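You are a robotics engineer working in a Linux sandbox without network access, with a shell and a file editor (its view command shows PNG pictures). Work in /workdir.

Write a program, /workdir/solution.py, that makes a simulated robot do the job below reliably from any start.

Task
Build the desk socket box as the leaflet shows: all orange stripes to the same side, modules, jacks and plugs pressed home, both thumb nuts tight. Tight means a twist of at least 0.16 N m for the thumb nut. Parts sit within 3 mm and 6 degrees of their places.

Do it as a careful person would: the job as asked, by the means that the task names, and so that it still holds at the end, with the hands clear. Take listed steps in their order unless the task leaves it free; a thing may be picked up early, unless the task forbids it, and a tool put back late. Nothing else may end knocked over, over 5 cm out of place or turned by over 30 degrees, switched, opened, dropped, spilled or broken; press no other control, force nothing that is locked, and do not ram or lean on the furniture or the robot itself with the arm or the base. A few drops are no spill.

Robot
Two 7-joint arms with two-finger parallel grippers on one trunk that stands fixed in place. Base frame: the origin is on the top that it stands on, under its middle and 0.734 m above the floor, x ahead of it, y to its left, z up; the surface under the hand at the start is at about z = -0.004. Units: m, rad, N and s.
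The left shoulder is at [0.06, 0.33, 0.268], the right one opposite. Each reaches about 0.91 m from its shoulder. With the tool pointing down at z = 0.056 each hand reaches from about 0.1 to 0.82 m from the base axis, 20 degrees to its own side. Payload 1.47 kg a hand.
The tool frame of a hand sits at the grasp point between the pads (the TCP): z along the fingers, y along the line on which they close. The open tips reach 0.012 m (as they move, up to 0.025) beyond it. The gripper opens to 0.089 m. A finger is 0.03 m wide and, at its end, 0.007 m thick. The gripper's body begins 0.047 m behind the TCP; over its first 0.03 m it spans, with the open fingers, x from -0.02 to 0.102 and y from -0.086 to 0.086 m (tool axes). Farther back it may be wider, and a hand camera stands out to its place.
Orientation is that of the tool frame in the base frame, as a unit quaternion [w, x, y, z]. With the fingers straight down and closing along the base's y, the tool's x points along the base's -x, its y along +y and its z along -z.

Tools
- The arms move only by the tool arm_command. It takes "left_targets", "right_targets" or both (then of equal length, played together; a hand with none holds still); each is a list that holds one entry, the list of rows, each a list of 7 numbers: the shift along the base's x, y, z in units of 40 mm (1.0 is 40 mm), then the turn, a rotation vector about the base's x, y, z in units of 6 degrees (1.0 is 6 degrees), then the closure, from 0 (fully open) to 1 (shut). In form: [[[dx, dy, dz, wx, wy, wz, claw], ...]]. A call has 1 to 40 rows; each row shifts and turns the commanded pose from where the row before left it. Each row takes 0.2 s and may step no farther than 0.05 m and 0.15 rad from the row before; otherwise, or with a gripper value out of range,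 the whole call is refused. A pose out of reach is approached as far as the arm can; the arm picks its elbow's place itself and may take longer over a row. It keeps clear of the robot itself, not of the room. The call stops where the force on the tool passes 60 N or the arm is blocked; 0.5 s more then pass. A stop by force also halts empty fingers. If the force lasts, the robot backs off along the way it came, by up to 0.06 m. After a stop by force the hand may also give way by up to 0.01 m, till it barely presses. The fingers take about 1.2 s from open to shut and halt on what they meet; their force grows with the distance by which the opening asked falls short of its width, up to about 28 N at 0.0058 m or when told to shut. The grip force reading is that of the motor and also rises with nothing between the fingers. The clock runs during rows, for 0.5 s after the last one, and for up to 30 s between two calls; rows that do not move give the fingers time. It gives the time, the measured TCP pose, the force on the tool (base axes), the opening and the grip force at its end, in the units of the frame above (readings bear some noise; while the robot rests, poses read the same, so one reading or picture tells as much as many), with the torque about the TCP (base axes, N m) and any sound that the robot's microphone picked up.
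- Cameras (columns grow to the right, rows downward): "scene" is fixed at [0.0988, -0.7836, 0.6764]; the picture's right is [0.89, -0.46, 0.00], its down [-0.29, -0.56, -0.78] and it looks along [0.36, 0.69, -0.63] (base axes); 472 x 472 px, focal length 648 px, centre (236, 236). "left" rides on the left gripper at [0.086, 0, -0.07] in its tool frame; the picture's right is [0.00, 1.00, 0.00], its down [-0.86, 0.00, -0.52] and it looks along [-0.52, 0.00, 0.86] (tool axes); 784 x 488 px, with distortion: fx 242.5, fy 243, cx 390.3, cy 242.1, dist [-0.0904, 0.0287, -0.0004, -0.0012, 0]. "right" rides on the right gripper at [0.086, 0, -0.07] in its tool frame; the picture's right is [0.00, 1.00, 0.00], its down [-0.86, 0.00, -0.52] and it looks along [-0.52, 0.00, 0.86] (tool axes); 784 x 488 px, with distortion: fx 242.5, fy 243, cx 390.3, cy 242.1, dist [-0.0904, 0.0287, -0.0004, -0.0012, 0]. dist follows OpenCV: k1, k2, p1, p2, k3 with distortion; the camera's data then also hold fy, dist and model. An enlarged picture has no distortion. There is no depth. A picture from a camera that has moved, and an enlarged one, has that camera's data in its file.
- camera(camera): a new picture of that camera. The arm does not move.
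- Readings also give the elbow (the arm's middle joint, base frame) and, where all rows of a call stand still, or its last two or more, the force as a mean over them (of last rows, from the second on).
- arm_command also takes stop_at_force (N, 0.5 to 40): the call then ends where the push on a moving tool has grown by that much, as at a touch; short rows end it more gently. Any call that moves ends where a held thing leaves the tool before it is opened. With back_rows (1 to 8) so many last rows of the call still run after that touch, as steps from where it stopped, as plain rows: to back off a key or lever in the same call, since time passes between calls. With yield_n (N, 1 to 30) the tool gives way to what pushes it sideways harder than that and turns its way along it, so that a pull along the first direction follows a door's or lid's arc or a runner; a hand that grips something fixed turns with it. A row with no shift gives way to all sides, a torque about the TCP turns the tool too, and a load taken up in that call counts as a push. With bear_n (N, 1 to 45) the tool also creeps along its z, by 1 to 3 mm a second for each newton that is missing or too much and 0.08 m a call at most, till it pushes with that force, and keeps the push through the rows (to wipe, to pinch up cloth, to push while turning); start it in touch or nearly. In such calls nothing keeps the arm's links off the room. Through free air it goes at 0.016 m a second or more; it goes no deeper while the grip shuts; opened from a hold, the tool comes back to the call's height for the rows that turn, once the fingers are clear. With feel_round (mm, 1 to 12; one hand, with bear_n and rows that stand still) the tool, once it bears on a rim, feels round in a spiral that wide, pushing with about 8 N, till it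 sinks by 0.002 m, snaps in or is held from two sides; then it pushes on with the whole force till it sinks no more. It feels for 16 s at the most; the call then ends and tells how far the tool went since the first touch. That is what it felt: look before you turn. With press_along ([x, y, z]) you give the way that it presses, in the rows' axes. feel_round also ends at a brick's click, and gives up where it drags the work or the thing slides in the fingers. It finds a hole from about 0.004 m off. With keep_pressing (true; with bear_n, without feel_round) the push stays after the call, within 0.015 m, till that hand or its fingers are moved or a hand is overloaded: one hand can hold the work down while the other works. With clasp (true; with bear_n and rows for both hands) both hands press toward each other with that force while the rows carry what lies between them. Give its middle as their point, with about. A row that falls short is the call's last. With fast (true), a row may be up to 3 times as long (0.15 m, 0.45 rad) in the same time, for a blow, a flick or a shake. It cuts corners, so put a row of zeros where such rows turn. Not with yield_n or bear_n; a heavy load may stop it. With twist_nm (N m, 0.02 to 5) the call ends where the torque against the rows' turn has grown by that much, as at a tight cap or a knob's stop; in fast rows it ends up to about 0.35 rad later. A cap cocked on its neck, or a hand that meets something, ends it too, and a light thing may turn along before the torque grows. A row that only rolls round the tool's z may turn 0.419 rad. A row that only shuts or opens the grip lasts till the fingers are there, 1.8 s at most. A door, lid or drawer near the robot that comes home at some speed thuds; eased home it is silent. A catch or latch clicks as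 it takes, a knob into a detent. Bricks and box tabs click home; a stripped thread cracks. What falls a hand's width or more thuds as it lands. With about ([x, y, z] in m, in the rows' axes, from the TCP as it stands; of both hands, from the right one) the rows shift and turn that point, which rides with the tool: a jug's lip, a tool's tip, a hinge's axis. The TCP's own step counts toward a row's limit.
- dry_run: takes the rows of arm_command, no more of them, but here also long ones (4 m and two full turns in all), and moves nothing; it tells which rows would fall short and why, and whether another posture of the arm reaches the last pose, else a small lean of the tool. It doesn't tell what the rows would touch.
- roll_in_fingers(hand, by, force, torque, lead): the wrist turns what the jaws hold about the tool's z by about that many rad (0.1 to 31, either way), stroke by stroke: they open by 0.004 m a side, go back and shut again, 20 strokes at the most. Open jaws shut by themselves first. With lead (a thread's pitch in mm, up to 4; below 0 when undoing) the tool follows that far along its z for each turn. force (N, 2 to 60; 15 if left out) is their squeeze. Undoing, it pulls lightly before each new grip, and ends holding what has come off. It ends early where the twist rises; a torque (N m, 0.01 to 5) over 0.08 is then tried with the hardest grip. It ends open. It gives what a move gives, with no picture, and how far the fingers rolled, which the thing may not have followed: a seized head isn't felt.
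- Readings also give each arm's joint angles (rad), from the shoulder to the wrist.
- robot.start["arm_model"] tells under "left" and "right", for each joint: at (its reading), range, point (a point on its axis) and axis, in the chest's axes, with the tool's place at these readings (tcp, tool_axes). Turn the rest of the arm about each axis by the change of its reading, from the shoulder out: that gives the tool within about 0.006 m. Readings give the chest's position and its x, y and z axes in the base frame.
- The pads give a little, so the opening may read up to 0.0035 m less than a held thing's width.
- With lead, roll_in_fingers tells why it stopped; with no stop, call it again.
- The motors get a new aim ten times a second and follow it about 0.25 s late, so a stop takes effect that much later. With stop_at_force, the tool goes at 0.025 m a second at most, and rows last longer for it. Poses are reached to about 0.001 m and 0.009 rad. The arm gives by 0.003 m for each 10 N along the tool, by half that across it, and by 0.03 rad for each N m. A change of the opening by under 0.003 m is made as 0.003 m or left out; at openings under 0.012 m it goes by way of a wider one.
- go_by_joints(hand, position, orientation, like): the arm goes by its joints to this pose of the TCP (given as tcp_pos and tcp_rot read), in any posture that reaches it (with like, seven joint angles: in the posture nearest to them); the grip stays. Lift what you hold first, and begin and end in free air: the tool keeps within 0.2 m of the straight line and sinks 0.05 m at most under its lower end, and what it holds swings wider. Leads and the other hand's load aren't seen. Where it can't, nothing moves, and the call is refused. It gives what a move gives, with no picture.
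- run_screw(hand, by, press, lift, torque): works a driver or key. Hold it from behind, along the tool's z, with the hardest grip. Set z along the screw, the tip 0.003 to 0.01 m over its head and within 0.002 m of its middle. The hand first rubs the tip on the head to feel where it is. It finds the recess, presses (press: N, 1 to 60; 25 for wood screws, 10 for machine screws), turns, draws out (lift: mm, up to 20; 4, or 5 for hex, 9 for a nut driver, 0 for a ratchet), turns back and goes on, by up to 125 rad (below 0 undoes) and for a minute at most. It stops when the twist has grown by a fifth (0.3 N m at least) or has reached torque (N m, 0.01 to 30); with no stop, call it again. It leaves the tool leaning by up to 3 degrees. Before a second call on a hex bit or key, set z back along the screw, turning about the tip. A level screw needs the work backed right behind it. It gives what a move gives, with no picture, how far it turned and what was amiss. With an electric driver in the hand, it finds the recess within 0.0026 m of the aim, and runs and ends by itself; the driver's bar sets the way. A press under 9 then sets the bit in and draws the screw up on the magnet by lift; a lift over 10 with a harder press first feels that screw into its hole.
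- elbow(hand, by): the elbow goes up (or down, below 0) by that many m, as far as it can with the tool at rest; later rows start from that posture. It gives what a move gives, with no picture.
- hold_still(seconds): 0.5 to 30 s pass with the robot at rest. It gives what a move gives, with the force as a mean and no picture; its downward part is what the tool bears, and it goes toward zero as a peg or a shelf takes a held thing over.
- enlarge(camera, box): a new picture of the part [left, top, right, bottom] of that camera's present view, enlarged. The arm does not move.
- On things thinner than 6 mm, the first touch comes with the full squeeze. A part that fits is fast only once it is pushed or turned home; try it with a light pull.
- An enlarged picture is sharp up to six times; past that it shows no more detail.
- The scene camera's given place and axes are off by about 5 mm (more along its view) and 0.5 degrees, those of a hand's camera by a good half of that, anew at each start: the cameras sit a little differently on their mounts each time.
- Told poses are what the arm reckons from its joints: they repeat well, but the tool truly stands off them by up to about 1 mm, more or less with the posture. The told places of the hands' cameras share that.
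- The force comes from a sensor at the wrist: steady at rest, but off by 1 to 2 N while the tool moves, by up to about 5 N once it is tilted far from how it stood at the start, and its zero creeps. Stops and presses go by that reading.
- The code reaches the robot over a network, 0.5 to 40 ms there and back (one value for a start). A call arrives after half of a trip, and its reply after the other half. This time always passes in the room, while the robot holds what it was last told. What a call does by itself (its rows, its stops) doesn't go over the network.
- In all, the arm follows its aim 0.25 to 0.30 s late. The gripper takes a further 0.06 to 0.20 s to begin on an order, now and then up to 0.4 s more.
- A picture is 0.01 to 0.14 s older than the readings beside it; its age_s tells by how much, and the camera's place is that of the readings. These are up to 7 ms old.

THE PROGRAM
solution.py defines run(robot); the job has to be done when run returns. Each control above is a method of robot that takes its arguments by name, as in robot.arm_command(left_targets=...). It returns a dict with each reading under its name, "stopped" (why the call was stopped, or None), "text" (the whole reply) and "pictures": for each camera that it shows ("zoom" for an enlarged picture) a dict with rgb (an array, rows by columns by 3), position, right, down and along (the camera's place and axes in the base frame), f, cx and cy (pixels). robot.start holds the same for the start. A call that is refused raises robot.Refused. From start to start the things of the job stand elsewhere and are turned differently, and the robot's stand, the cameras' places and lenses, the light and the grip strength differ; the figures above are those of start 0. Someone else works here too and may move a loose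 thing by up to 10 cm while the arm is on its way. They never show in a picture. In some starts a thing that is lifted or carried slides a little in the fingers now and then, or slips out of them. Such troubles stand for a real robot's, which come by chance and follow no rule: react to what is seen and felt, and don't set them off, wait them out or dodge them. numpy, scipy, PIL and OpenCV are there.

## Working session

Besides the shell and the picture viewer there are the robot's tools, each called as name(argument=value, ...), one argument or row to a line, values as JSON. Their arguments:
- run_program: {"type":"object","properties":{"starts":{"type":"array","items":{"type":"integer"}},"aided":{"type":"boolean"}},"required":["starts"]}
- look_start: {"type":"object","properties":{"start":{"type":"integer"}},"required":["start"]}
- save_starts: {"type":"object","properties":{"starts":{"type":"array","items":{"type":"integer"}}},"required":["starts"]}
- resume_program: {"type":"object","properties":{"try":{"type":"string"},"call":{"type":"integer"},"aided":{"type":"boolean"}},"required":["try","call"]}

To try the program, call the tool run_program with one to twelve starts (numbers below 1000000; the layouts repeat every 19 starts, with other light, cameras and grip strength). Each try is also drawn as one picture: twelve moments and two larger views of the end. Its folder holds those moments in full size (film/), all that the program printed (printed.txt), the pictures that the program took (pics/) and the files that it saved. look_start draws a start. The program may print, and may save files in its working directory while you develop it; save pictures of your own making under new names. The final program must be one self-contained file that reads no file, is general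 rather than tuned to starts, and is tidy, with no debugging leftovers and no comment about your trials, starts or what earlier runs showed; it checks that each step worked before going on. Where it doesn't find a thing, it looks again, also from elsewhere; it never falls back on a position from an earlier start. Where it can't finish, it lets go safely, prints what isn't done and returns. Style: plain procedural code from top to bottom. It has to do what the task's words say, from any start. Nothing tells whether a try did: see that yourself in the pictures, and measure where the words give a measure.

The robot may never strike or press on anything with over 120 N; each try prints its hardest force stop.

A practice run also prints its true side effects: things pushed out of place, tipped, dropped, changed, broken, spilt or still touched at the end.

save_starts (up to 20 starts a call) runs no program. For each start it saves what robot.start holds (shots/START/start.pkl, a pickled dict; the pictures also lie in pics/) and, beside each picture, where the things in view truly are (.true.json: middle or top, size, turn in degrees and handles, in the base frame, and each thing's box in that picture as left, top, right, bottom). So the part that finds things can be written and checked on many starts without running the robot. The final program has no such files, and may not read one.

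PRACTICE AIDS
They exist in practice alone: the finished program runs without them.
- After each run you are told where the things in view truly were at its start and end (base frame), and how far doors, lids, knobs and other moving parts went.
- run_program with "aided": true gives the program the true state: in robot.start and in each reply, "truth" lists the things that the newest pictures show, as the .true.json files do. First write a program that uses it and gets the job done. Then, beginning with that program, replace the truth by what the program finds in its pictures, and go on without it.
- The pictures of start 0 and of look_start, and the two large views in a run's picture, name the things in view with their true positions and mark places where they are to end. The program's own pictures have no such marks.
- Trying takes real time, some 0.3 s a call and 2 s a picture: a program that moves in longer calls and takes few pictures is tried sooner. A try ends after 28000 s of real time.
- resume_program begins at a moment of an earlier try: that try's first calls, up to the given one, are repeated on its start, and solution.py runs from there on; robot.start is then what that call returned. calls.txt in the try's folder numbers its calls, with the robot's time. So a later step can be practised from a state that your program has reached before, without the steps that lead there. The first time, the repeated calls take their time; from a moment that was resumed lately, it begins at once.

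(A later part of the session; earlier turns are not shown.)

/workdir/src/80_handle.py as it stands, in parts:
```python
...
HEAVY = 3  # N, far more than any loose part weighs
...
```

```bash
cd /workdir
cp -r src src_052; cat src/40_arm.py src/45_clear.py src/50_motion.py
```

```text
# ---------------------------------------------------------------- the arms

WIDEST = 0.0888
SOLVED = [0, 1, 3, 4, 5, 6]  # the third joint is left as it is; at zero it keeps the elbow up


def new_arm(start, hand):
    model = start["arm_model"][hand]
    chest = pose(np.transpose(start["chest axes"]), start["chest position"])
    axis, point = unit(np.array(model["axis"]) @ chest[:3, :3].T), apply(chest, np.array(model["point"]))
    twist = np.zeros((7, 4, 4))
    twist[:, :3, :3] = np.cross(np.eye(3), axis[:, None])
    twist[:, :3, 3] = np.cross(point, axis)
    tool = chest @ pose(nearest_turn(np.transpose(model["tool_axes"])), model["tcp"])
    bones = [(2, point[1], point[3], 0.085), (3, point[3], point[4], 0.06), (4, point[5] - 0.05 * axis[5], point[5] + 0.05 * axis[5], 0.06),
             (5, point[5], point[6], 0.06), (5, point[6], point[6] - 0.117 * tool[:3, 2], 0.05)]
    balls = [(link, a + (b - a) * s, radius) for link, a, b, radius in bones for s in np.linspace(0, 1, 6)]
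    return Record(hand=hand, side=np.sign(point[0, 1]), at=np.array(model["at"]), range=np.array(model["range"]),
                  axis=axis, point=point, twist=twist, shoulder=point[1], balls=[np.array(v) for v in zip(*balls)],
                  model_tool=tool, opening=WIDEST, held=None, failed=[])


def joint_frames(arm, q):
    """How each link has moved from the model's posture, for a batch of joint angles."""
    angle = (q - arm.at)[..., None, None]
    frames = np.eye(4) + np.sin(angle) * arm.twist + (1 - np.cos(angle)) * (arm.twist @ arm.twist)
    for i in range(1, 7):
        frames[:, i] = frames[:, i - 1] @ frames[:, i]
    return frames


def tools_at(arm, q):
    return joint_frames(arm, q)[:, -1] @ arm.model_tool


def joints_for(arm, targets, seed=None):
    """Joint angles for a batch of tool poses, and how far each stays from a limit; below zero is out of reach."""
    q = np.tile([0, 0.2, 0, 2.2, 0, 0.74, 0], (len(targets), 1))
    if seed is None:
        wrist = targets[:, :3, 3] - 0.25 * targets[:, :3, 2] - arm.shoulder
        q[:, 0] = np.arctan2(wrist[:, 1], wrist[:, 0]) * np.sign(arm.axis[0, 2])
        rest = tools_at(arm, q)[:, :3, :3].transpose(0, 2, 1) @ targets[:, :3, :3]
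        roll = np.arctan2(rest[:, 1, 0] - rest[:, 0, 1], rest[:, 0, 0] + rest[:, 1, 1])
        q[:, 6] = roll * np.sign(arm.axis[6] @ arm.model_tool[:3, 2])
    else:
        q[:] = seed
    live, miss, agility = np.arange(len(q)), np.ones(len(q)), np.zeros(len(q))
    for left in range(15, -1, -1):
        frames = joint_frames(arm, q[live])
        tool = frames[:, -1] @ arm.model_tool
        axes = (frames[..., :3, :3] @ arm.axis[..., None])[..., 0]
        points = (frames[..., :3, :3] @ arm.point[..., None])[..., 0] + frames[..., :3, 3]
        rates = np.concatenate([np.cross(axes, tool[:, None, :3, 3] - points), 0.3 * axes], 2)[:, SOLVED]
        twist = 0.5 * np.cross(tool[:, :3, :3], targets[live, :3, :3], axis=1).sum(2)
        error = np.hstack([targets[live, :3, 3] - tool[:, :3, 3], 0.3 * twist])
        size = np.linalg.norm(error, axis=1)
        normal = rates @ rates.transpose(0, 2, 1)
        q[np.ix_(live, SOLVED)] += np.linalg.solve(normal + (1e-4 + 0.1 * size)[:, None, None] * np.eye(6), rates @ error[..., None])[..., 0]
        done = (size < 0.2 * MM) | (size > 0.97 * miss[live]) & (left < 11) | (left == 0)
        miss[live], agility[live[done]] = size, np.sqrt(np.maximum(np.linalg.eigvalsh(normal[done])[:, 0], 0))
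        live = live[~done]
        if not len(live):
            break
    if seed is None:
        q[:, 6] = wrap(q[:, 6])
    slack = np.minimum(q - arm.range[:, 0], arm.range[:, 1] - q).min(1)
    return q, np.where(miss < 1 * MM, np.minimum(slack, 12 * agility), -1.0)
# ---------------------------------------------------------------- keeping clear

def tip_of(opening):
    """How far the finger tips reach beyond the TCP."""
    return np.sqrt(0.055 ** 2 - (opening / 2 - 0.00895) ** 2) - 0.03004


def hand_balls(opening):
    """Middles and radii of balls that cover a hand, in its tool frame."""
    tip, half = tip_of(opening) / MM, opening / 2 / MM
    side = [(x, half + 3.5, tip - z, 3.5) for x in np.linspace(-12.5, 12.5, 7) for z in (3.5, 8)]
    side += [(x, half + 6.5, tip - z, 6.5) for x in (-9.5, 0, 9.5) for z in (16.5, 24, 32, 40)]
    side += [(0, half + 12, tip - 47, 13), (0, half + 26, tip - 61, 15), (0, half / 2 + 30.5, tip / 2 - 76, 15)]
    side += [(2, 28, -71, 24), (0, 17, -105, 36), (-38, 10, -95, 20)]
    middle = [(2, 0, -71, 24), (88, 0, -78, 21), (66, 0, -95, 13), (46, 0, -108, 14), (0, 0, -140, 42), (0, 0, -175, 43)]
    balls = np.vstack([side, np.multiply(side, (1, -1, 1, 1)), middle]) * MM
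    return balls[:, :3], balls[:, 3]


def hand_screens(opening):
    """Boxes of the fingers and the gripper's body, which hide things from its camera."""
    tip, half = tip_of(opening), opening / 2
    side = np.array([[(-0.016, half, tip - 0.012), (0.016, half + 0.007, tip)],
                     [(-0.016, half, tip - 0.045), (0.016, half + 0.013, tip - 0.010)],
                     [(-0.016, half + 0.003, tip - 0.080), (0.016, half + 0.040, tip - 0.040)]])
    return np.vstack([side, np.sort(side * (1, -1, 1), 1), [[(-0.025, -0.055, -0.09), (0.027, 0.055, -0.046)]]])


def link_balls(arm, q):
    link, middle, radius = arm.balls
    frames = joint_frames(arm, q)[:, link]
    return np.einsum("nbij,bj->nbi", frames[..., :3, :3], middle) + frames[..., :3, 3], radius


def box_at(place, half):
    return np.array([np.subtract(place, half), np.add(place, half)])


def fixtures():
    """The robot's own mast and the feet of its arms: pose, box and the margin round it."""
    mast = pose(turn(-Y * 0.24), (0, 0, 0.1))
    feet = [(np.eye(4), box_at((0.052, y, -0.01), (0.087, 0.065, 0.01)), 3 * MM) for y in (-0.33, 0.33)]
    return feet + [(np.eye(4), box_at((0, 0, 0), (0.005, 0.005, 0.02)), 0.052), (mast, box_at((0, 0, 0.4), (0, 0, 0.4)), 0.035),
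                   (np.eye(4), box_at((-0.02, 0, 0.088), (0.1, 0.027, 0.014)), 7 * MM)]


def solids(cell, *ignore):
    """What stands on the desk, as pose, box and the margin round it; with the housing, what sits in it is ignored too."""
    found = fixtures() + [(np.eye(4), box_at(arm.shoulder * (1, 1, 0.5), (0, 0, 0.17)), 0.065) for arm in cell.arms]
    for thing in cell.things:
        if thing.pose is not None and thing not in ignore and not (thing.seated and cell.housing in ignore):
            found += [(thing.pose, box, 0.5 * MM if thing.seated else thing.margin) for box in thing.shape["boxes"]]
    return found


def backdrop(cell):
    """The leaflet's prop and the wall behind it; till the leaflet is found, wherever they might be."""
    leaflets = [cell.leaflet.pose]
    if cell.leaflet.pose is None:
        leaflets = [pose(turn(Z * (yaw - np.pi / 2))) @ pose(turn(-X * LEAFLET_LEAN), (0, 0.46, 0)) for yaw in (-0.25, 0.25)]
    props = [(t, box_at((0, 0.09, 0.15), (0.2 * len(leaflets), 0.08, 0.14)), 7 * MM) for t in leaflets]
    return props + [(t @ pose(turn(X * LEAFLET_LEAN)), box_at((0, 1.19, 0), (2, 1, 2)), 0.0) for t in leaflets]


def obstacles(cell, *ignore):
    return solids(cell, *ignore) + backdrop(cell)


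def desk_top(cell, margin):
    return np.eye(4), box_at((0, 0, cell.desk - 1), (2, 2, 1)), margin


def arm_solids(arm, q):
    """The room that the robot keeps free round an arm."""
    links, radii = link_balls(arm, q[None])
    hand = [(apply(tools_at(arm, q[None])[0], np.array([0.02, 0, z])), 0.1) for z in (-0.05, -0.15)]
    upper = [(middle, 0.13) for middle in links[0, :6:2]]
    return [(np.eye(4), box_at(middle, 0), radius + 0.04) for middle, radius in [*zip(links[0], radii), *hand, *upper]]


def other_of(cell, arm):
    return cell.arms[cell.arms[0] is arm]


def parking_spots(arm):
    return np.array([pose(turn(Z * yaw) @ DOWN, (0.22, 0.63 * arm.side, 0.3)) for yaw in np.arange(0, 360, 30) * DEG])


def parked_solids(arm):
    return arm_solids(arm, joints_for(arm, parking_spots(arm)[:1])[0][0])


def gaps(tools, middles, radii, boxes, most=0.02):
    """For a body of balls at each of a batch of poses, the least gap to the boxes, up to the most that matters."""
    balls = (tools[:, :3].transpose(1, 0, 2).reshape(-1, 4) @ np.vstack([middles.T, np.ones(len(middles))])).astype(np.float32)
    return ball_gaps(balls.reshape(3, len(tools), len(middles)), np.broadcast_to(radii, len(middles)).astype(np.float32), boxes, most)


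def ball_gaps(balls, radii, boxes, most):
    least = np.full(balls.shape[1], most)
    lo, hi = (balls - radii).min(2), (balls + radii).max(2)
    for t, box, margin in boxes:
        middle, half = apply(t, (box[0] + box[1]) / 2)[:, None], (box[1] - box[0])[:, None] / 2
        extent = np.abs(t[:3, :3]) @ half + margin + most
        near = ((lo < middle + extent) & (hi > middle - extent)).all(0)
        if near.any():
            local = t[:3, :3].T.astype(np.float32) @ (balls[:, near].reshape(3, -1) - middle.astype(np.float32))
            out = np.abs(local) - half.astype(np.float32)
            gap = np.sqrt((np.maximum(out, 0) ** 2).sum(0)) + np.minimum(out.max(0), 0)
            least[near] = np.minimum(least[near], (gap.reshape(-1, len(radii)) - radii).min(1) - margin)
    return least


def room_at(points, boxes, most=0.02):
    return ball_gaps(points.T[..., None], np.zeros(1), boxes, most)


def spread_over(poses, points):
    return points @ poses[:, :3, :3].transpose(0, 2, 1) + poses[:, None, :3, 3]


def hand_gaps(tools, opening, boxes, most=0.02):
    middles, radii = hand_balls(opening)
    return np.minimum(*[gaps(tools, middles[part], radii[part], boxes, most) for part in (radii < 0.01, radii > 0.01)])


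def arm_gaps(arm, q, boxes):
    """The gaps of the wrist and the forearm's end; the rest of the arm can't meet anything."""
    middles, radii = link_balls(arm, q)
    return ball_gaps(middles[:, 10:].transpose(2, 0, 1), radii[10:], boxes, 0.05)


def hull_points(shape):
    return np.vstack([corners(*box) for box in shape["boxes"]])


def bottom_of(shape, t):
    return apply(t, hull_points(shape))[:, 2].min()


def top_of(shape, t):
    return apply(t, hull_points(shape))[:, 2].max()


def load_gaps(tools, shape, in_hand, boxes):
    hull = np.vstack([list(itertools.product(*np.linspace(*box, 3).T)) for box in shape["boxes"]])
    return gaps(tools, apply(in_hand, hull), 0, boxes)
# ---------------------------------------------------------------- moving

DOWN = np.diag([-1.0, 1.0, -1.0])
BERTH = 0.016  # how far a travelling arm keeps off things
CLUTTER = 0.055  # how high a thing may stand that has been moved unseen


class Setback(Exception):
    """A step didn't go as planned."""


def note(cell, reply):
    """Takes over the readings of a reply, and what was heard; a pop, as of a part coming out, voids the snaps before it."""
    for arm in cell.arms:
        read = {key[len(arm.hand) + 1:]: np.array(value) for key, value in reply.items() if key.startswith(arm.hand + "_")}
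        arm.tool = pose(Rotation.from_quat(np.roll(read["tcp_rot"], -1)).as_matrix(), read["tcp_pos"])
        arm.q, arm.force, arm.moment, arm.width = read["joint angles"], read["force"], read["moment"], float(read["gripper_width"])
    sounds = "".join(text for text in reply["text"].splitlines() if text.startswith("heard"))
    cell.heard = (cell.heard + sounds).split("pop")[-1]
    log(reply)  # dev
    for arm in cell.arms:
        if arm.held and arm.width < arm.grip_width - 6 * MM:
            part, arm.held = arm.held, None
            part.last_seen = arm.tool[:3, 3] * (1, 1, 0)
            raise Setback("the %s slipped out of the fingers" % part.name)
    return reply


def rows_through(start, poses, opening, stride, swing=0.145):
    """Rows for straight lines through the poses, in steps of at most a stride and a swing."""
    rows = []
    for a, b in zip([start, *poses], poses):
        shift, spin = b[:3, 3] - a[:3, 3], turn_between(a, b)
        count = int(max(np.linalg.norm(shift) / stride, np.linalg.norm(spin) / swing)) + 1
        rows += [[*(shift / count / 0.04), *(spin / count / (6 * DEG)), claw_for(opening)]] * count
    return [[float(v) for v in row] for row in rows]


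def claw_for(opening):
    return float(np.clip(1 - opening / WIDEST, 0, 1))


def command(cell, arm, rows, **options):
    for first in range(0, len(rows), 40):
        reply = note(cell, cell.robot.arm_command(**{arm.hand + "_targets": [rows[first:first + 40]]}, **options))
        if reply["stopped"]:
            break
    return reply


def stay(cell, arm, count, **options):
    return command(cell, arm, [[0.0] * 6 + [claw_for(arm.opening)]] * count, **options)


def nudge(cell, arm, shift, stride, **options):
    """Shifts the commanded pose, wherever a load has pushed the tool."""
    return command(cell, arm, rows_through(pose(), [pose(place=shift)], arm.opening, stride), **options)


def set_opening(cell, arm, opening):
    if abs(opening - arm.opening) > 1e-4:
        arm.opening = opening
        stay(cell, arm, 1)


def glide(cell, arm, *poses, stride=0.045, **options):
    return command(cell, arm, rows_through(arm.tool, poses, arm.opening, stride), **options)


def off_by(a, b):
    """A distance between two poses, in which a radian counts as ten centimetres."""
    return np.linalg.norm(a[:3, 3] - b[:3, 3]) + 0.1 * np.linalg.norm(turn_between(a, b))


def line(a, b, count):
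    """Poses on the straight way from a to b."""
    spin = turn_between(a, b)
    return np.array([pose(turn(spin * s) @ a[:3, :3], a[:3, 3] * (1 - s) + b[:3, 3] * s) for s in np.linspace(0, 1, count)])


def room_on(arm, tools, q, boxes, opening):
    """The least gap of the arm, the hand and its load at each of some poses."""
    gap = np.minimum(np.min([hand_gaps(tools, w, boxes) for w in {arm.width, opening}], 0), arm_gaps(arm, q, boxes))
    return np.minimum(gap, load_gaps(tools, arm.held.shape, arm.in_hand, boxes)) if arm.held else gap


def keeps_clear(arm, tools, q, boxes, opening):
    """Whether the arm and its load stay off everything on a way; near its ends, as far off as they are there."""
    gap = room_on(arm, tools, q, boxes, opening)
    gone = 0.1 * np.cumsum([0] + [off_by(a, b) for a, b in zip(tools, tools[1:])])
    return (gap >= np.minimum(BERTH, np.minimum(gap[0] + gone, gap[-1] + gone[-1] - gone) - 2 * MM)).all()


def swings_clear(arm, a, b, boxes, opening):
    """Whether the joints can turn evenly from one posture to another, with the tool near the straight line."""
    q = np.linspace(a, b, int(np.abs(b - a).max() / 0.04) + 2)
    tools = tools_at(arm, q)
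    stray = tools[:, :3, 3] - np.linspace(tools[0, :3, 3], tools[-1, :3, 3], len(q))
    return np.linalg.norm(stray, axis=1).max() < 0.17 and stray[:, 2].min() > -0.04 and keeps_clear(arm, tools, q, boxes, opening)


def lifts(arm, t, q, boxes, opening):
    """Poses straight over t that the arm gets to from there, and their joint angles."""
    tools = np.array([shifted(t, Z * height) for height in np.arange(0, 0.34, 0.015)])
    joints, slack = joints_for(arm, tools, q)
    gap = room_on(arm, tools, joints, boxes, opening)
    good = np.logical_and.accumulate((slack > min(0.03, max(slack[0] - 0.01, -0.5))) & (gap > min(0, gap[0] - 2 * MM)))
    return tools[good], joints[good]


def way(cell, arm, target, q, boxes, opening, floor):
    """The quickest clear way to the target: straight up, across by the joints from stop to stop, straight down."""
    places = [arm.shoulder * (1, 1, 0) + turn(Z * -arm.side * bearing) @ (radius, 0, height)
              for bearing in np.arange(-1.2, 1.6, 0.45) for radius in (0.25, 0.34, 0.45) for height in (0.2, 0.37)]
    vias = joints_for(arm, np.array([pose(DOWN, place) for place in places]))[0]
    vias[:, 6] = (arm.q[6] + q[6]) / 2
    ups, downs = lifts(arm, arm.tool, arm.q, boxes, opening), lifts(arm, target, q, boxes, opening)
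    stops, joints = (np.concatenate(lists) for lists in zip(ups, (tools_at(arm, vias), vias), downs))
    good = room_on(arm, stops, joints, [floor], opening) > BERTH - 4 * MM
    good[len(ups[0]):][:len(vias)] = room_on(arm, tools_at(arm, vias), vias, boxes, opening) > BERTH
    times = np.zeros((len(stops) + 2,) * 2)
    times[:-2, :-2] = (1 + np.abs(joints[:, None] - joints).max(2) + 0.2 * cell.dice.random(len(stops))) * good * good[:, None]
    times[-2, :len(ups[0])] = 0.01 + 5 * (ups[0][:, 2, 3] - arm.tool[2, 3])
    times[len(stops) - len(downs[0]):-2, -1] = 0.01 + 5 * (downs[0][:, 2, 3] - target[2, 3])
    checked = set()
    for _ in range(400):
        before, path = dijkstra(times, indices=len(stops), return_predecessors=True)[1], [len(stops) + 1]
        while path[0] >= 0:
            path.insert(0, before[path[0]])
        path = path[2:-1]
        if not path:
            break
        for a, b in zip(path, path[1:]):
            if (a, b) not in checked and not swings_clear(arm, joints[a], joints[b], boxes + [floor], opening):
                times[np.ix_(*[np.nonzero(np.linalg.norm(stops[:, :3, 3] - stops[i, :3, 3], axis=1) < 0.02)[0] for i in (a, b)])] = 0
                break
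            checked.add((a, b))
        else:
            return stops[path], joints[path]
    arm.failed.append(target)
    raise Setback("found no clear way for the %s arm" % arm.hand)


def by_joints(cell, arm, target, q):
    """Goes to a posture by the joints; where the robot refuses that, half the way first, and a short way by rows."""
    quaternion = np.roll(Rotation.from_matrix(target[:3, :3]).as_quat(), 1)
    try:
        reply = note(cell, cell.robot.go_by_joints(hand=arm.hand, position=target[:3, 3].tolist(), orientation=quaternion.tolist(), like=q.tolist()))
    except cell.robot.Refused:
        log("refused", arm.hand, "from", arm.tool[:3, 3], arm.q, "to", target[:3, 3], q, traceback.format_exc().split("\n")[-2])  # dev
        half = (arm.q + q) / 2
        if np.abs(q - arm.q).max() > 0.6:
            by_joints(cell, arm, tools_at(arm, half[None])[0], half)
            if np.abs(q - arm.q).max() < 1.6 * np.abs(q - half).max():
                return by_joints(cell, arm, target, q)
        rows = rows_through(arm.tool, [tools_at(arm, half[None])[0], target], arm.opening, 0.045)
        reply = cell.robot.dry_run(**{arm.hand + "_targets": [rows[:40]]})
        log("by rows", len(rows), reply["text"][-80:])  # dev
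        if "would fall short" not in reply["text"]:
            reply = command(cell, arm, rows)
    arrived(arm, reply, target)


def arrived(arm, reply, target, within=6 * MM):
    if reply["stopped"] or off_by(arm.tool, target) > within:
        arm.failed.append(target)
        raise Setback("the %s arm didn't arrive: %s" % (arm.hand, reply["stopped"]))


def travel(cell, arm, target, opening=None):
    """Takes the tool to a pose in free air, and then sets the opening of empty fingers."""
    q, slack = joints_for(arm, target[None])
    if slack[0] < 0:
        raise Setback("a pose is out of the %s arm's reach" % arm.hand)
    opening = arm.opening if opening is None else opening
    width, other = arm.width if arm.held else opening, other_of(cell, arm)
    boxes, floor = obstacles(cell) + arm_solids(other, other.q) + [desk_top(cell, 0)], desk_top(cell, CLUTTER)
    far = bool(np.linalg.norm(arm.tool[:2, 3] - target[:2, 3]) > 0.03)
    straight = line(arm.tool, target, 16), np.linspace(arm.q, q[0], 16)
    if np.abs(q[0] - arm.q).max() > 0.5 or far and room_on(arm, *straight, [floor], width).min() < 0 or not keeps_clear(arm, *straight, boxes, width):
        stops, joints = way(cell, arm, target, q[0], boxes, width, floor)
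        if stops[0][2, 3] > arm.tool[2, 3] + 4 * MM:
            arrived(arm, glide(cell, arm, stops[0]), stops[0])
        for stop, angles in zip(stops[1:], joints[1:]):
            by_joints(cell, arm, stop, angles)
        log("travel", arm.hand, len(stops), "level", stops[-1][2, 3], "planned", joints[-1], "off", np.abs(arm.q - joints[-1]).max())  # dev
    if off_by(arm.tool, target) > 1 * MM or opening != arm.opening:
        arm.opening = opening
        arrived(arm, glide(cell, arm, target), target)
```

```bash
cd /workdir && cat src/00_head.py src/10_geometry.py src/20_build.py src/55_look.py src/90_job.py
```

```text
"""Builds the desk socket box: modules, jacks, end caps, thumb nuts and plugs, in the leaflet's order."""
import itertools

import cv2
import numpy as np
from scipy.sparse.csgraph import dijkstra
from scipy.spatial import ConvexHull
from scipy.spatial.transform import Rotation
from scipy.stats import qmc


class Record:
    """A bundle of named values."""

    def __init__(self, **values):
        vars(self).update(values)
# ---------------------------------------------------------------- poses

MM = 0.001
DEG = np.pi / 180
X, Y, Z = np.eye(3)


def unit(v):
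    return v / np.maximum(np.linalg.norm(v, axis=-1, keepdims=True), 1e-12)


def turn(vector):
    return cv2.Rodrigues(np.asarray(vector, float))[0]


def turn_between(a, b):
    """The rotation vector that takes the axes of pose a to those of pose b."""
    return Rotation.from_matrix(b[:3, :3] @ a[:3, :3].T).as_rotvec()


def pose(axes=np.eye(3), place=(0, 0, 0)):
    t = np.eye(4)
    t[:3, :3], t[:3, 3] = axes, place
    return t


def inverse(t):
    return pose(t[:3, :3].T, -t[:3, :3].T @ t[:3, 3])


def shifted(t, by):
    """A pose, or a batch of them, shifted."""
    t = np.array(t)
    t[..., :3, 3] += by
    return t


def nudged(t, step, about):
    """Pose t shifted by step[:3] and turned by step[3:] about a point."""
    r = turn(step[3:])
    return pose(r @ t[:3, :3], about + r @ (t[:3, 3] - about) + step[:3])


def apply(t, points):
    return points @ t[:3, :3].T + t[:3, 3]


def wrap(angle):
    return (angle + np.pi) % (2 * np.pi) - np.pi


def corners(lo, hi):
    return np.array(list(itertools.product(*zip(lo, hi))))


def level(t):
    """Pose t with its z axis set upright."""
    return pose(turn(np.cross(t[:3, 2], Z)) @ t[:3, :3], t[:3, 3])


def nearest_turn(axes):
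    u, _, vt = np.linalg.svd(axes)
    return u @ vt
# ---------------------------------------------------------------- shapes, in millimetres

PAINT = dict(desk=(110, 110, 110), steel=(150, 150, 150), grey=(85, 85, 88), white=(190, 190, 185), black=(38, 38, 38),
             hole=(10, 10, 10), orange=(190, 95, 35), red=(160, 48, 48), blue=(42, 70, 135), yellow=(185, 150, 35),
             green=(50, 120, 55), purple=(88, 50, 135), brass=(180, 135, 40), wood=(185, 140, 80), pin=(150, 150, 150), print=(190, 190, 185))


def contrast(inside, outside):
    """The change of colour to expect across an edge; zeros where it may go either way."""
    a, b = np.array(PAINT[inside], float), np.array(PAINT[outside], float)
    tint = (a - a.mean()) / (a.mean() + 30) - (b - b.mean()) / (b.mean() + 30)
    if np.linalg.norm(tint) > 0.25:
        return unit(tint) * 1.3
    return np.sign(a.mean() - b.mean()) * np.full(3, 0.45) * (abs(np.log(a.mean() / b.mean())) > 0.8)


def edge(a, b, n1, n2, change, bevel=0.0, printed=False, weight=1.0):
    return dict(a=np.multiply(a, MM), b=np.multiply(b, MM), n1=unit(np.array(n1, float)), n2=unit(np.array(n2, float)),
                contrast=change, bevel=bevel * MM, round=bevel >= 2, printed=printed, weight=weight)


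def block(x, y, z, paint, bevel=0.0, behind="desk", weight=1.0):
    """A box from its three spans; a single number stands for a span either way from zero."""
    lo, hi = np.array([(-s, s) if np.isscalar(s) else s for s in (x, y, z)], float).T
    edges, axes = [], np.eye(3)
    for i, s, t in itertools.product(range(3), (-1, 1), (-1, 1)):
        j, k = (i + 1) % 3, (i + 2) % 3
        if hi[i] - lo[i] > 2 * bevel + 1.5:
            at = (lo + hi) / 2 + (s * axes[j] + t * axes[k]) * (hi - lo) / 2
            half = axes[i] * ((hi[i] - lo[i]) / 2 - bevel - 0.3)
            edges.append(edge(at - half, at + half, s * axes[j], t * axes[k], contrast(paint, behind), bevel, False, weight))
    return dict(boxes=[np.array([lo, hi]) * MM], paints=[paint], edges=edges)


def outline(middle, half, z, sides):
    """Ends and outward direction of each side of a rectangle or regular polygon."""
    angles = (np.arange(sides + 1) + 0.5) * 2 * np.pi / sides
    ring = np.column_stack([np.cos(angles), np.sin(angles)]) * (np.sqrt(2) if sides == 4 else 1) * half + middle
    ring = np.column_stack([ring, np.full(sides + 1, z)])
    return [(a, b, unit(np.cross(b - a, Z))) for a, b in zip(ring, ring[1:])]


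def marking(middle, half, z, paint, ground, sides=4, weight=1.0):
    edges = [edge(a, b, Z, out, contrast(paint, ground), 0, True, weight) for a, b, out in outline(middle, half, z, sides)]
    return dict(edges=edges, patches=[(middle, np.broadcast_to(half, 2), z, paint)])


def bore(radius, top, ground, weight):
    """A round hole right through a part."""
    edges = [edge(a, b, face, out, contrast("hole", ground), 0, True, weight)
             for z, face in ((0, -Z), (top, Z)) for a, b, out in outline((0, 0), radius, z, 12)]
    return dict(marking((0, 0), radius, top, "hole", ground), edges=edges)


def opening(middle, half, z, chamfer, paint, ground, sides=4, weight=1.0):
    """A hole in a top face, with the outer and the inner edge of its chamfer."""
    edges = [edge(a, b, Z, out, np.zeros(3), 0, True, 0.5 * weight) for a, b, out in outline(middle, np.add(half, chamfer), z, sides)]
    edges += [edge(a, b, Z - 1.3 * out, out, contrast(paint, ground), 0, True, weight) for a, b, out in outline(middle, half, z - chamfer, sides)]
    return dict(edges=edges, patches=[(middle, np.broadcast_to(half, 2), z, paint)])


def disc(radius, z, paint, behind="desk", smooth=False):
    """A prism of twelve sides; a smooth one stands for a cylinder."""
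    edges = [edge(a, b, face, out, contrast(paint, behind))
             for height, face in zip(z, (-Z, Z)) for a, b, out in outline((0, 0), radius, height, 12)]
    ring = outline((0, 0), radius, z[0], 12)
    edges += [dict(edge(b, b + Z * (z[1] - z[0]), n1, n2, contrast(paint, behind), weight=0.5), round=smooth)
              for (_, b, n1), (_, _, n2) in zip(ring, ring[1:] + ring[:1])]
    boxes = [np.array([[-a, -b, z[0]], [a, b, z[1]]]) * MM for a, b in radius * np.array([[0.87, 0.5], [0.5, 0.87]])]
    return dict(boxes=boxes, paints=[paint] * 2, edges=edges)


def grid(lo, hi, step):
    """Points evenly spread through a box, about a step apart."""
    counts = np.maximum(1, np.round(np.subtract(hi, lo) / step)).astype(int)
    return np.array(list(itertools.product(*[a + (b - a) * (np.arange(n) + 0.5) / n for a, b, n in zip(lo, hi, counts)])))


def skin_of(boxes, paints, patches, step):
    """Points on a shape's surface, with their normals, paints and weights; printed patches count extra."""
    skin = []
    for box, paint in zip(boxes, paints):
        for axis, end in itertools.product(range(3), (0, 1)):
            face, normal = box.copy(), np.eye(3)[axis] * (2 * end - 1)
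            face[:, axis] = box[end, axis]
            points = grid(*face, step)
            area = np.prod(np.delete(box[1] - box[0], axis)) / len(points)
            for p in points:
                covered = ((p + 1e-4 * normal > boxes[:, 0]) & (p + 1e-4 * normal < boxes[:, 1])).all(1).any()
                printed = any((np.abs(p / MM - (*middle, z)) < (*(half + 1), 0.1)).all() for middle, half, z, _ in patches)
                if not covered and not printed and paint != "pin":
                    skin.append((p, normal, list(PAINT).index(paint), area))
    for middle, half, z, paint in patches:
        points = grid((*(middle - 0.8 * half), z), (*(middle + 0.8 * half), z), step / MM) * MM
        skin += [(p, Z, list(PAINT).index(paint), 3 * np.prod(2 * half * MM) / len(points)) for p in points]
    return dict(zip(("points", "normals", "paints", "areas"), map(np.array, zip(*skin))))


def bulk_of(boxes):
    return np.average(boxes.mean(1), 0, np.prod(boxes[:, 1] - boxes[:, 0], 1))


def rests_of(boxes):
    """The poses in which a solid of these boxes lies steadily on a level top at height zero."""
    faces = np.unique(ConvexHull(np.vstack([corners(*box) for box in boxes])).equations.round(6), axis=0)
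    centre, rests = bulk_of(boxes), []
    for normal, offset in zip(faces[:, :3], faces[:, 3]):
        sideways = unit(np.cross(normal, X if abs(normal[0]) < 0.8 else Y))
        axes = np.array([np.cross(sideways, -normal), sideways, -normal])
        feet = centre - (normal @ centre + offset) * normal + 1.2 * MM * np.vstack([axes[:2], -axes[:2]])
        if (feet @ faces[:, :3].T + faces[:, 3]).max() < 1e-5 and -offset - normal @ centre < 0.03:
            rests.append(pose(axes, (0, 0, -offset)))
    return sorted(rests, key=lambda t: -t[2, 2])


def edge_table(edges):
    return {key: np.array([e[key] for e in edges]) for key in edges[0]}


def shape_of(spacing, *pieces):
    boxes, paints, patches, edges = ([v for piece in pieces for v in piece.get(key, [])] for key in ("boxes", "paints", "patches", "edges"))
    boxes = np.array(boxes)
    lo, hi = boxes[:, 0].min(0), boxes[:, 1].max(0)
    return dict(edges=edge_table(edges), boxes=boxes, spacing=spacing * MM, lo=lo, hi=hi, middle=bulk_of(boxes),
                skin=skin_of(boxes, paints, patches, 2 * spacing * MM), sketch=skin_of(boxes, paints, patches, 3.5 * spacing * MM), rests=rests_of(boxes))
# ---------------------------------------------------------------- the hand cameras

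def enlarged(cell, arm, box):
    picture = cell.robot.enlarge(camera=arm.hand, box=[int(round(v)) for v in box])["pictures"]["zoom"]
    tool = camera_pose(picture) @ inverse(arm.told_camera)
    view = make_view(picture, tool @ arm.camera)
    view.update(arm=arm, tool=tool, width=arm.width)
    keep(cell, arm, picture, view)  # dev
    return view


def view_of(cell, arm, points):
    """An enlarged picture that shows these points, as far as the camera sees them."""
    lens = arm.lens
    seen = apply(inverse(arm.tool @ arm.camera), points)
    seen[:, 2] = np.maximum(seen[:, 2], 0.5 * np.linalg.norm(seen[:, :2], axis=1))
    matrix = np.array([[lens["f"], 0, lens["cx"]], [0, lens["fy"], lens["cy"]], [0, 0, 1]], float)
    pixels = cv2.projectPoints(seen, np.zeros(3), np.zeros(3), matrix, np.array(lens["dist"], float))[0][:, 0]
    size = np.array(lens["rgb"].shape[1::-1])
    lo, hi = np.clip([pixels.min(0), pixels.max(0)], 0, size)
    half = size / 2 * np.clip(((hi - lo) / size).max(), 1 / 6, 0.75)
    middle = np.clip((lo + hi) / 2, half, size - half)
    return enlarged(cell, arm, [*(middle - half), *(middle + half)])


def finger_shape(opening):
    """The edges of the finger tips that a hand's own camera sees."""
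    tip, dark, edges = tip_of(opening) / MM, contrast("black", "desk"), []
    for s in (-1, 1):
        y = s * opening / 2 / MM
        edges += [edge((-11, y - 0.1 * s, tip - 1.2), (11, y - 0.1 * s, tip - 1.2), -s * Y, Z, dark, 0, True),
                  edge((-14.1, y - 0.1 * s, tip - 4), (-14.1, y - 0.1 * s, tip - 34), -s * Y, -X, dark, 0, True),
                  edge((16, y + 7 * s, tip - 5), (16, y + 7 * s, tip - 18), X, s * Y, dark, 0, True),
                  edge((15.1, y + 2.6 * s, tip - 1), (15.1, y + 6.2 * s, tip - 1), X, Z, dark, 0, True, 3)]
    return dict(edges=edge_table(edges), boxes=np.zeros((0, 2, 3)), spacing=2 * MM)


def calibrate(cell, arm):
    """Finds how the camera truly sits on the hand, from pictures of the fingers."""
    views, shapes = [], []
    for opening in (0.027, 0.058, 0.085):
        set_opening(cell, arm, opening)
        shapes.append(finger_shape(arm.width))
        tips = box_at((0, 0, tip_of(arm.width) - 0.017), (0.022, arm.width / 2 + 0.013, 0.023))
        views.append(view_of(cell, arm, apply(arm.tool, corners(*tips))))
        views[-1]["camera"] = arm.told_camera
    t, origin = np.eye(4), np.zeros(3)
    for span in ((5, 5, 5, 0, 0, 0), (2, 2, 2, 10, 10, 10)):
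        t, _ = search_pose(views[1], shapes[1], t, origin, np.array(span) * MM, 2 * MM, 4000)
    t, share = polish_pose(views, shapes, t, origin, np.array([4, 4, 4, 8, 8, 8]) * MM, np.eye(4), 2 * MM, np.array([1, 0.7, 0.5, 0.3, 0.2]) * MM)
    log("calibrated", arm.hand, t[:3, 3] / MM, turn_between(np.eye(4), t) / DEG, share)  # dev
    if share < 0.7:
        travel(cell, arm, cell.dice.choice(parking_spots(arm)))
        raise Setback("can't make out the %s fingers" % arm.hand)
    arm.camera = inverse(t) @ arm.told_camera


def new_cell(robot):
    start = robot.start
    cell = Record(robot=robot, arms=[new_arm(start, hand) for hand in ("left", "right")], desk=-0.004, heard="", reserved=[],
                  dice=np.random.default_rng(0), housing=new_thing("housing", 0.3 * MM),
                  leaflet=new_thing("leaflet", 9 * MM), stand=new_thing("stand", 2 * MM))
    cell.parts = [new_thing(name, 2.5 * MM) for step in STEPS for name, _ in step]
    cell.things = [cell.housing, cell.leaflet, cell.stand, *cell.parts]
    note(cell, start)
    for arm in cell.arms:
        arm.lens = start["pictures"][arm.hand]
        arm.camera = arm.told_camera = inverse(arm.tool) @ camera_pose(arm.lens)
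    return cell


def strain(slack, gap):
    """What it costs to come near a joint's limit or an obstacle; without end beyond them."""
    cost = 3 * np.clip(1 - slack / 0.45, 0, None) ** 2 + 3 * np.clip(1 - gap / (8 * MM), 0, None) ** 2
    return np.where((slack > 0.06) & (gap > 0), cost, np.inf)


def misgiving(arm, tools):
    """What it costs to try poses like those at which the arm has failed."""
    apart = [np.linalg.norm(tools[:, :2, 3] - t[:2, 3], axis=1) / 0.06 + np.linalg.norm(tools[:, :3, :3] - t[:3, :3], axis=(1, 2)) / 0.4
             for t in arm.failed]
    return sum(4 * np.exp(-distance ** 2) for distance in apart)


def effort(arm, q):
    return 0.15 * np.abs(q - arm.q).max(-1)


def vantages(cell, middle, distance, arms):
    """Arms and tool poses for a look at a point from above, the best first."""
    yaws, slants = np.arange(0, 360, 20) * DEG, np.array([(0, 13), (0, 30), (-25, 25), (-40, 30)]) * DEG
    axes = np.array([turn(Z * yaw) @ DOWN @ turn(Y * lean) for yaw in yaws for lean, _ in slants])
    lean, off = np.tile(slants, (len(yaws), 1)).T
    eyes = middle - distance * (np.cos(off)[:, None] * axes[:, :, 2] - np.sin(off)[:, None] * axes[:, :, 0])
    found = []
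    for arm in arms:
        boxes = obstacles(cell) + parked_solids(other_of(cell, arm))
        tools = np.array([pose(r, eye - r @ arm.camera[:3, 3]) for r, eye in zip(axes, eyes)])
        q, slack = joints_for(arm, tools)
        gap = np.minimum(hand_gaps(tools, arm.width, boxes, 0.05), arm_gaps(arm, q, boxes)) - 0.03
        cost = strain(slack, gap) + effort(arm, q) + misgiving(arm, tools) + off - lean
        found += [(c, arm, tool) for c, tool in zip(cost, tools) if np.isfinite(c)]
    return [(arm, tool) for _, arm, tool in sorted(found, key=lambda f: f[0])]


def park(cell, arm):
    """Takes an arm out of the other's way."""
    spots = parking_spots(arm)
    if np.linalg.norm(arm.tool[:3, 3] - spots[0, :3, 3]) > 0.02:
        q, slack = joints_for(arm, spots)
        travel(cell, arm, spots[np.argmin(strain(slack, 1) + effort(arm, q))])


def reach(cell, arm, target, opening=None):
    park(cell, other_of(cell, arm))
    travel(cell, arm, target, opening)


def go_and_look(cell, middle, distance):
    """Takes a camera over a point, by chance in one of the better ways, and gives its arm."""
    choices = vantages(cell, middle, distance, [arm for arm in cell.arms if not arm.held])[:6]
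    for i in np.argsort(np.arange(len(choices)) + 6 * cell.dice.random(len(choices)))[:3]:
        try:
            reach(cell, *choices[i])
            return choices[i][0]
        except Setback as setback:
            log(setback)  # dev
            continue
    raise Setback("found no place to look from")
# ---------------------------------------------------------------- the job

PATIENCE = 15  # how many setbacks one part may have


def get_bearings(cell):
    """Sees to it that the cameras are calibrated and that the housing's pose is sure; then looks for all the rest."""
    for arm in cell.arms:
        if arm.camera is arm.told_camera:
            park(cell, arm)
            calibrate(cell, arm)
    if cell.leaflet.pose is None:
        find_leaflet(cell)
    if cell.housing.rating < 1:
        search(cell, [cell.housing], 12)
        if cell.housing.pose is None:
            raise Setback("can't find the housing")
        measure_housing(cell)
        search(cell, cell.things, 10)
        log("FOUND", [(t.name, round(float(t.rating), 2)) for t in cell.things])  # dev
        save_state(cell, "survey")  # dev


def free_hands(cell):
    """Draws the hands up out of whatever they were at, and puts down what they hold."""
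    for arm in cell.arms:
        if arm.tool[2, 3] < cell.desk + 0.14:
            if not arm.held and arm.width > arm.opening + 2 * MM:
                set_opening(cell, arm, min(arm.width + 8 * MM, WIDEST))
            if "out of reach" in rise(cell, arm, 0.06)["text"]:
                nudge(cell, arm, 0.08 * unit((0.45, 0.2 * arm.side, 0.3) - arm.tool[:3, 3]), 0.01, stop_at_force=10)
    for arm in cell.arms:
        if arm.held:
            put_down(cell, arm, spot_for_load(cell, arm))


def fetch(cell, part, seat):
    """Gets a part into a hand that can seat it, taking it anew where that is needed; gives the arm and the seat, suitably turned."""
    seats = alike(part, seat)
    for _ in range(6):
        try:
            move = plan_move(cell, part, cell.housing.pose @ seats)
        except Setback:
            make_room(cell, part, cell.housing.pose @ seats)
            raise
        pick(cell, part, move)
        if move.seat is not None:
            return move.arm, seats[move.seat]
        put_down(cell, move.arm, move.goal)
    raise Setback("can't get a good hold on the %s" % part.name)


def place(cell, part, seat):
    """Brings a part from the desk into its seat, far enough to stay there."""
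    arm, part.seat = fetch(cell, part, seat)
    for trust in (0.15, 0, 0):
        line_up(cell, arm, part.seat, trust)
        if (start_nut if part.name == "thumb nut" else insert)(cell, arm, part.seat):
            part.seated, part.home = True, part.name == "end cap"
            return let_go(cell, arm, 6 * MM)
        rise(cell, arm, part.kind.entry + 0.014 - height_over(cell, arm, part.seat))
    raise Setback("the %s didn't go in" % part.name)


def fit(cell, part, seat):
    """Does all that is still needed to get a part home in its seat."""
    free_hands(cell)
    get_bearings(cell)
    while cramped(cell, cell.housing.pose[None])[0] > 0.012 * (part.setbacks < 3) and cell.housing.setbacks < PATIENCE:
        cell.housing.setbacks += 1
        slide_housing(cell)
        get_bearings(cell)
    log("=====", part.name)  # dev
    wanted = [other for other in cell.parts if other is part or other.setbacks]
    search(cell, wanted, 6 + part.setbacks)
    for other in wanted:
        if other.pose is None:
            find_fallen(cell, other)
    if part_for(cell, part.name, seat) is not part:
        raise Setback("the other %s is nearer" % part.name)
    clear_seat(cell, part, seat)
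    if part.pose is None:
        raise Setback("can't find the %s" % part.name)
    cell.heard = ""
    if not part.seated:
        place(cell, part, seat)
        save_state(cell, "placed " + part.name)  # dev
    if part.name == "thumb nut":
        tighten(cell, part)
    elif not part.home:
        press(cell, part)
    move_housing(cell, cell.housing.pose)


def part_for(cell, name, seat):
    """The part that sits in a seat already, or else the nearest loose one of that name."""
    def distance(part):
        if part.seated:
            return -1 if np.allclose(part.seat[:3, 3], seat[:3, 3]) else np.inf
        if part.pose is None or cell.housing.pose is None:
            return 9 + part.setbacks
        return np.linalg.norm(part.pose[:3, 3] - (cell.housing.pose @ seat)[:3, 3]) + 0.3 * part.setbacks
    return min((part for part in cell.parts if part.name == name), key=distance)


def do_step(cell, step):
    """Fits the parts of one of the leaflet's steps; one that gives trouble waits for the others. Tells whether all are home."""
    while True:
        todo = [(part_for(cell, name, seat), seat) for name, seat in step]
        part, seat = min(todo, key=lambda job: (job[0].home, not job[0].seated, job[0].setbacks // 3))
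        if part.home or part.setbacks >= PATIENCE:
            return part.home
        try:
            fit(cell, part, seat)
            for arm in cell.arms:
                arm.failed.clear()
            save_state(cell, "done " + part.name)  # dev
        except Exception as setback:
            log("SETBACK", setback, "" if isinstance(setback, Setback) else traceback.format_exc())  # dev
            print("At the %s: %s" % (part.name, setback))
            part.setbacks += 1
            if part.seat is not None:
                cell.housing.rating = min(cell.housing.rating, SURE)
            save_state(cell, "setback " + part.name)  # dev


def withdraw(cell):
    """Lets go of everything and takes the hands clear of the work."""
    for _ in range(5):
        try:
            free_hands(cell)
            for arm in cell.arms:
                park(cell, arm)
            return
        except Exception as setback:
            print("While withdrawing:", setback)


def run(robot):
    cell = new_cell(robot)
    for step in STEPS:
        if not do_step(cell, step):
            break
    dev_end(cell)  # dev
    withdraw(cell)
    undone = [part.name for part in cell.parts if not part.home]
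    print("Not done: " + ", ".join(undone) if undone else "The socket box is built.")
```

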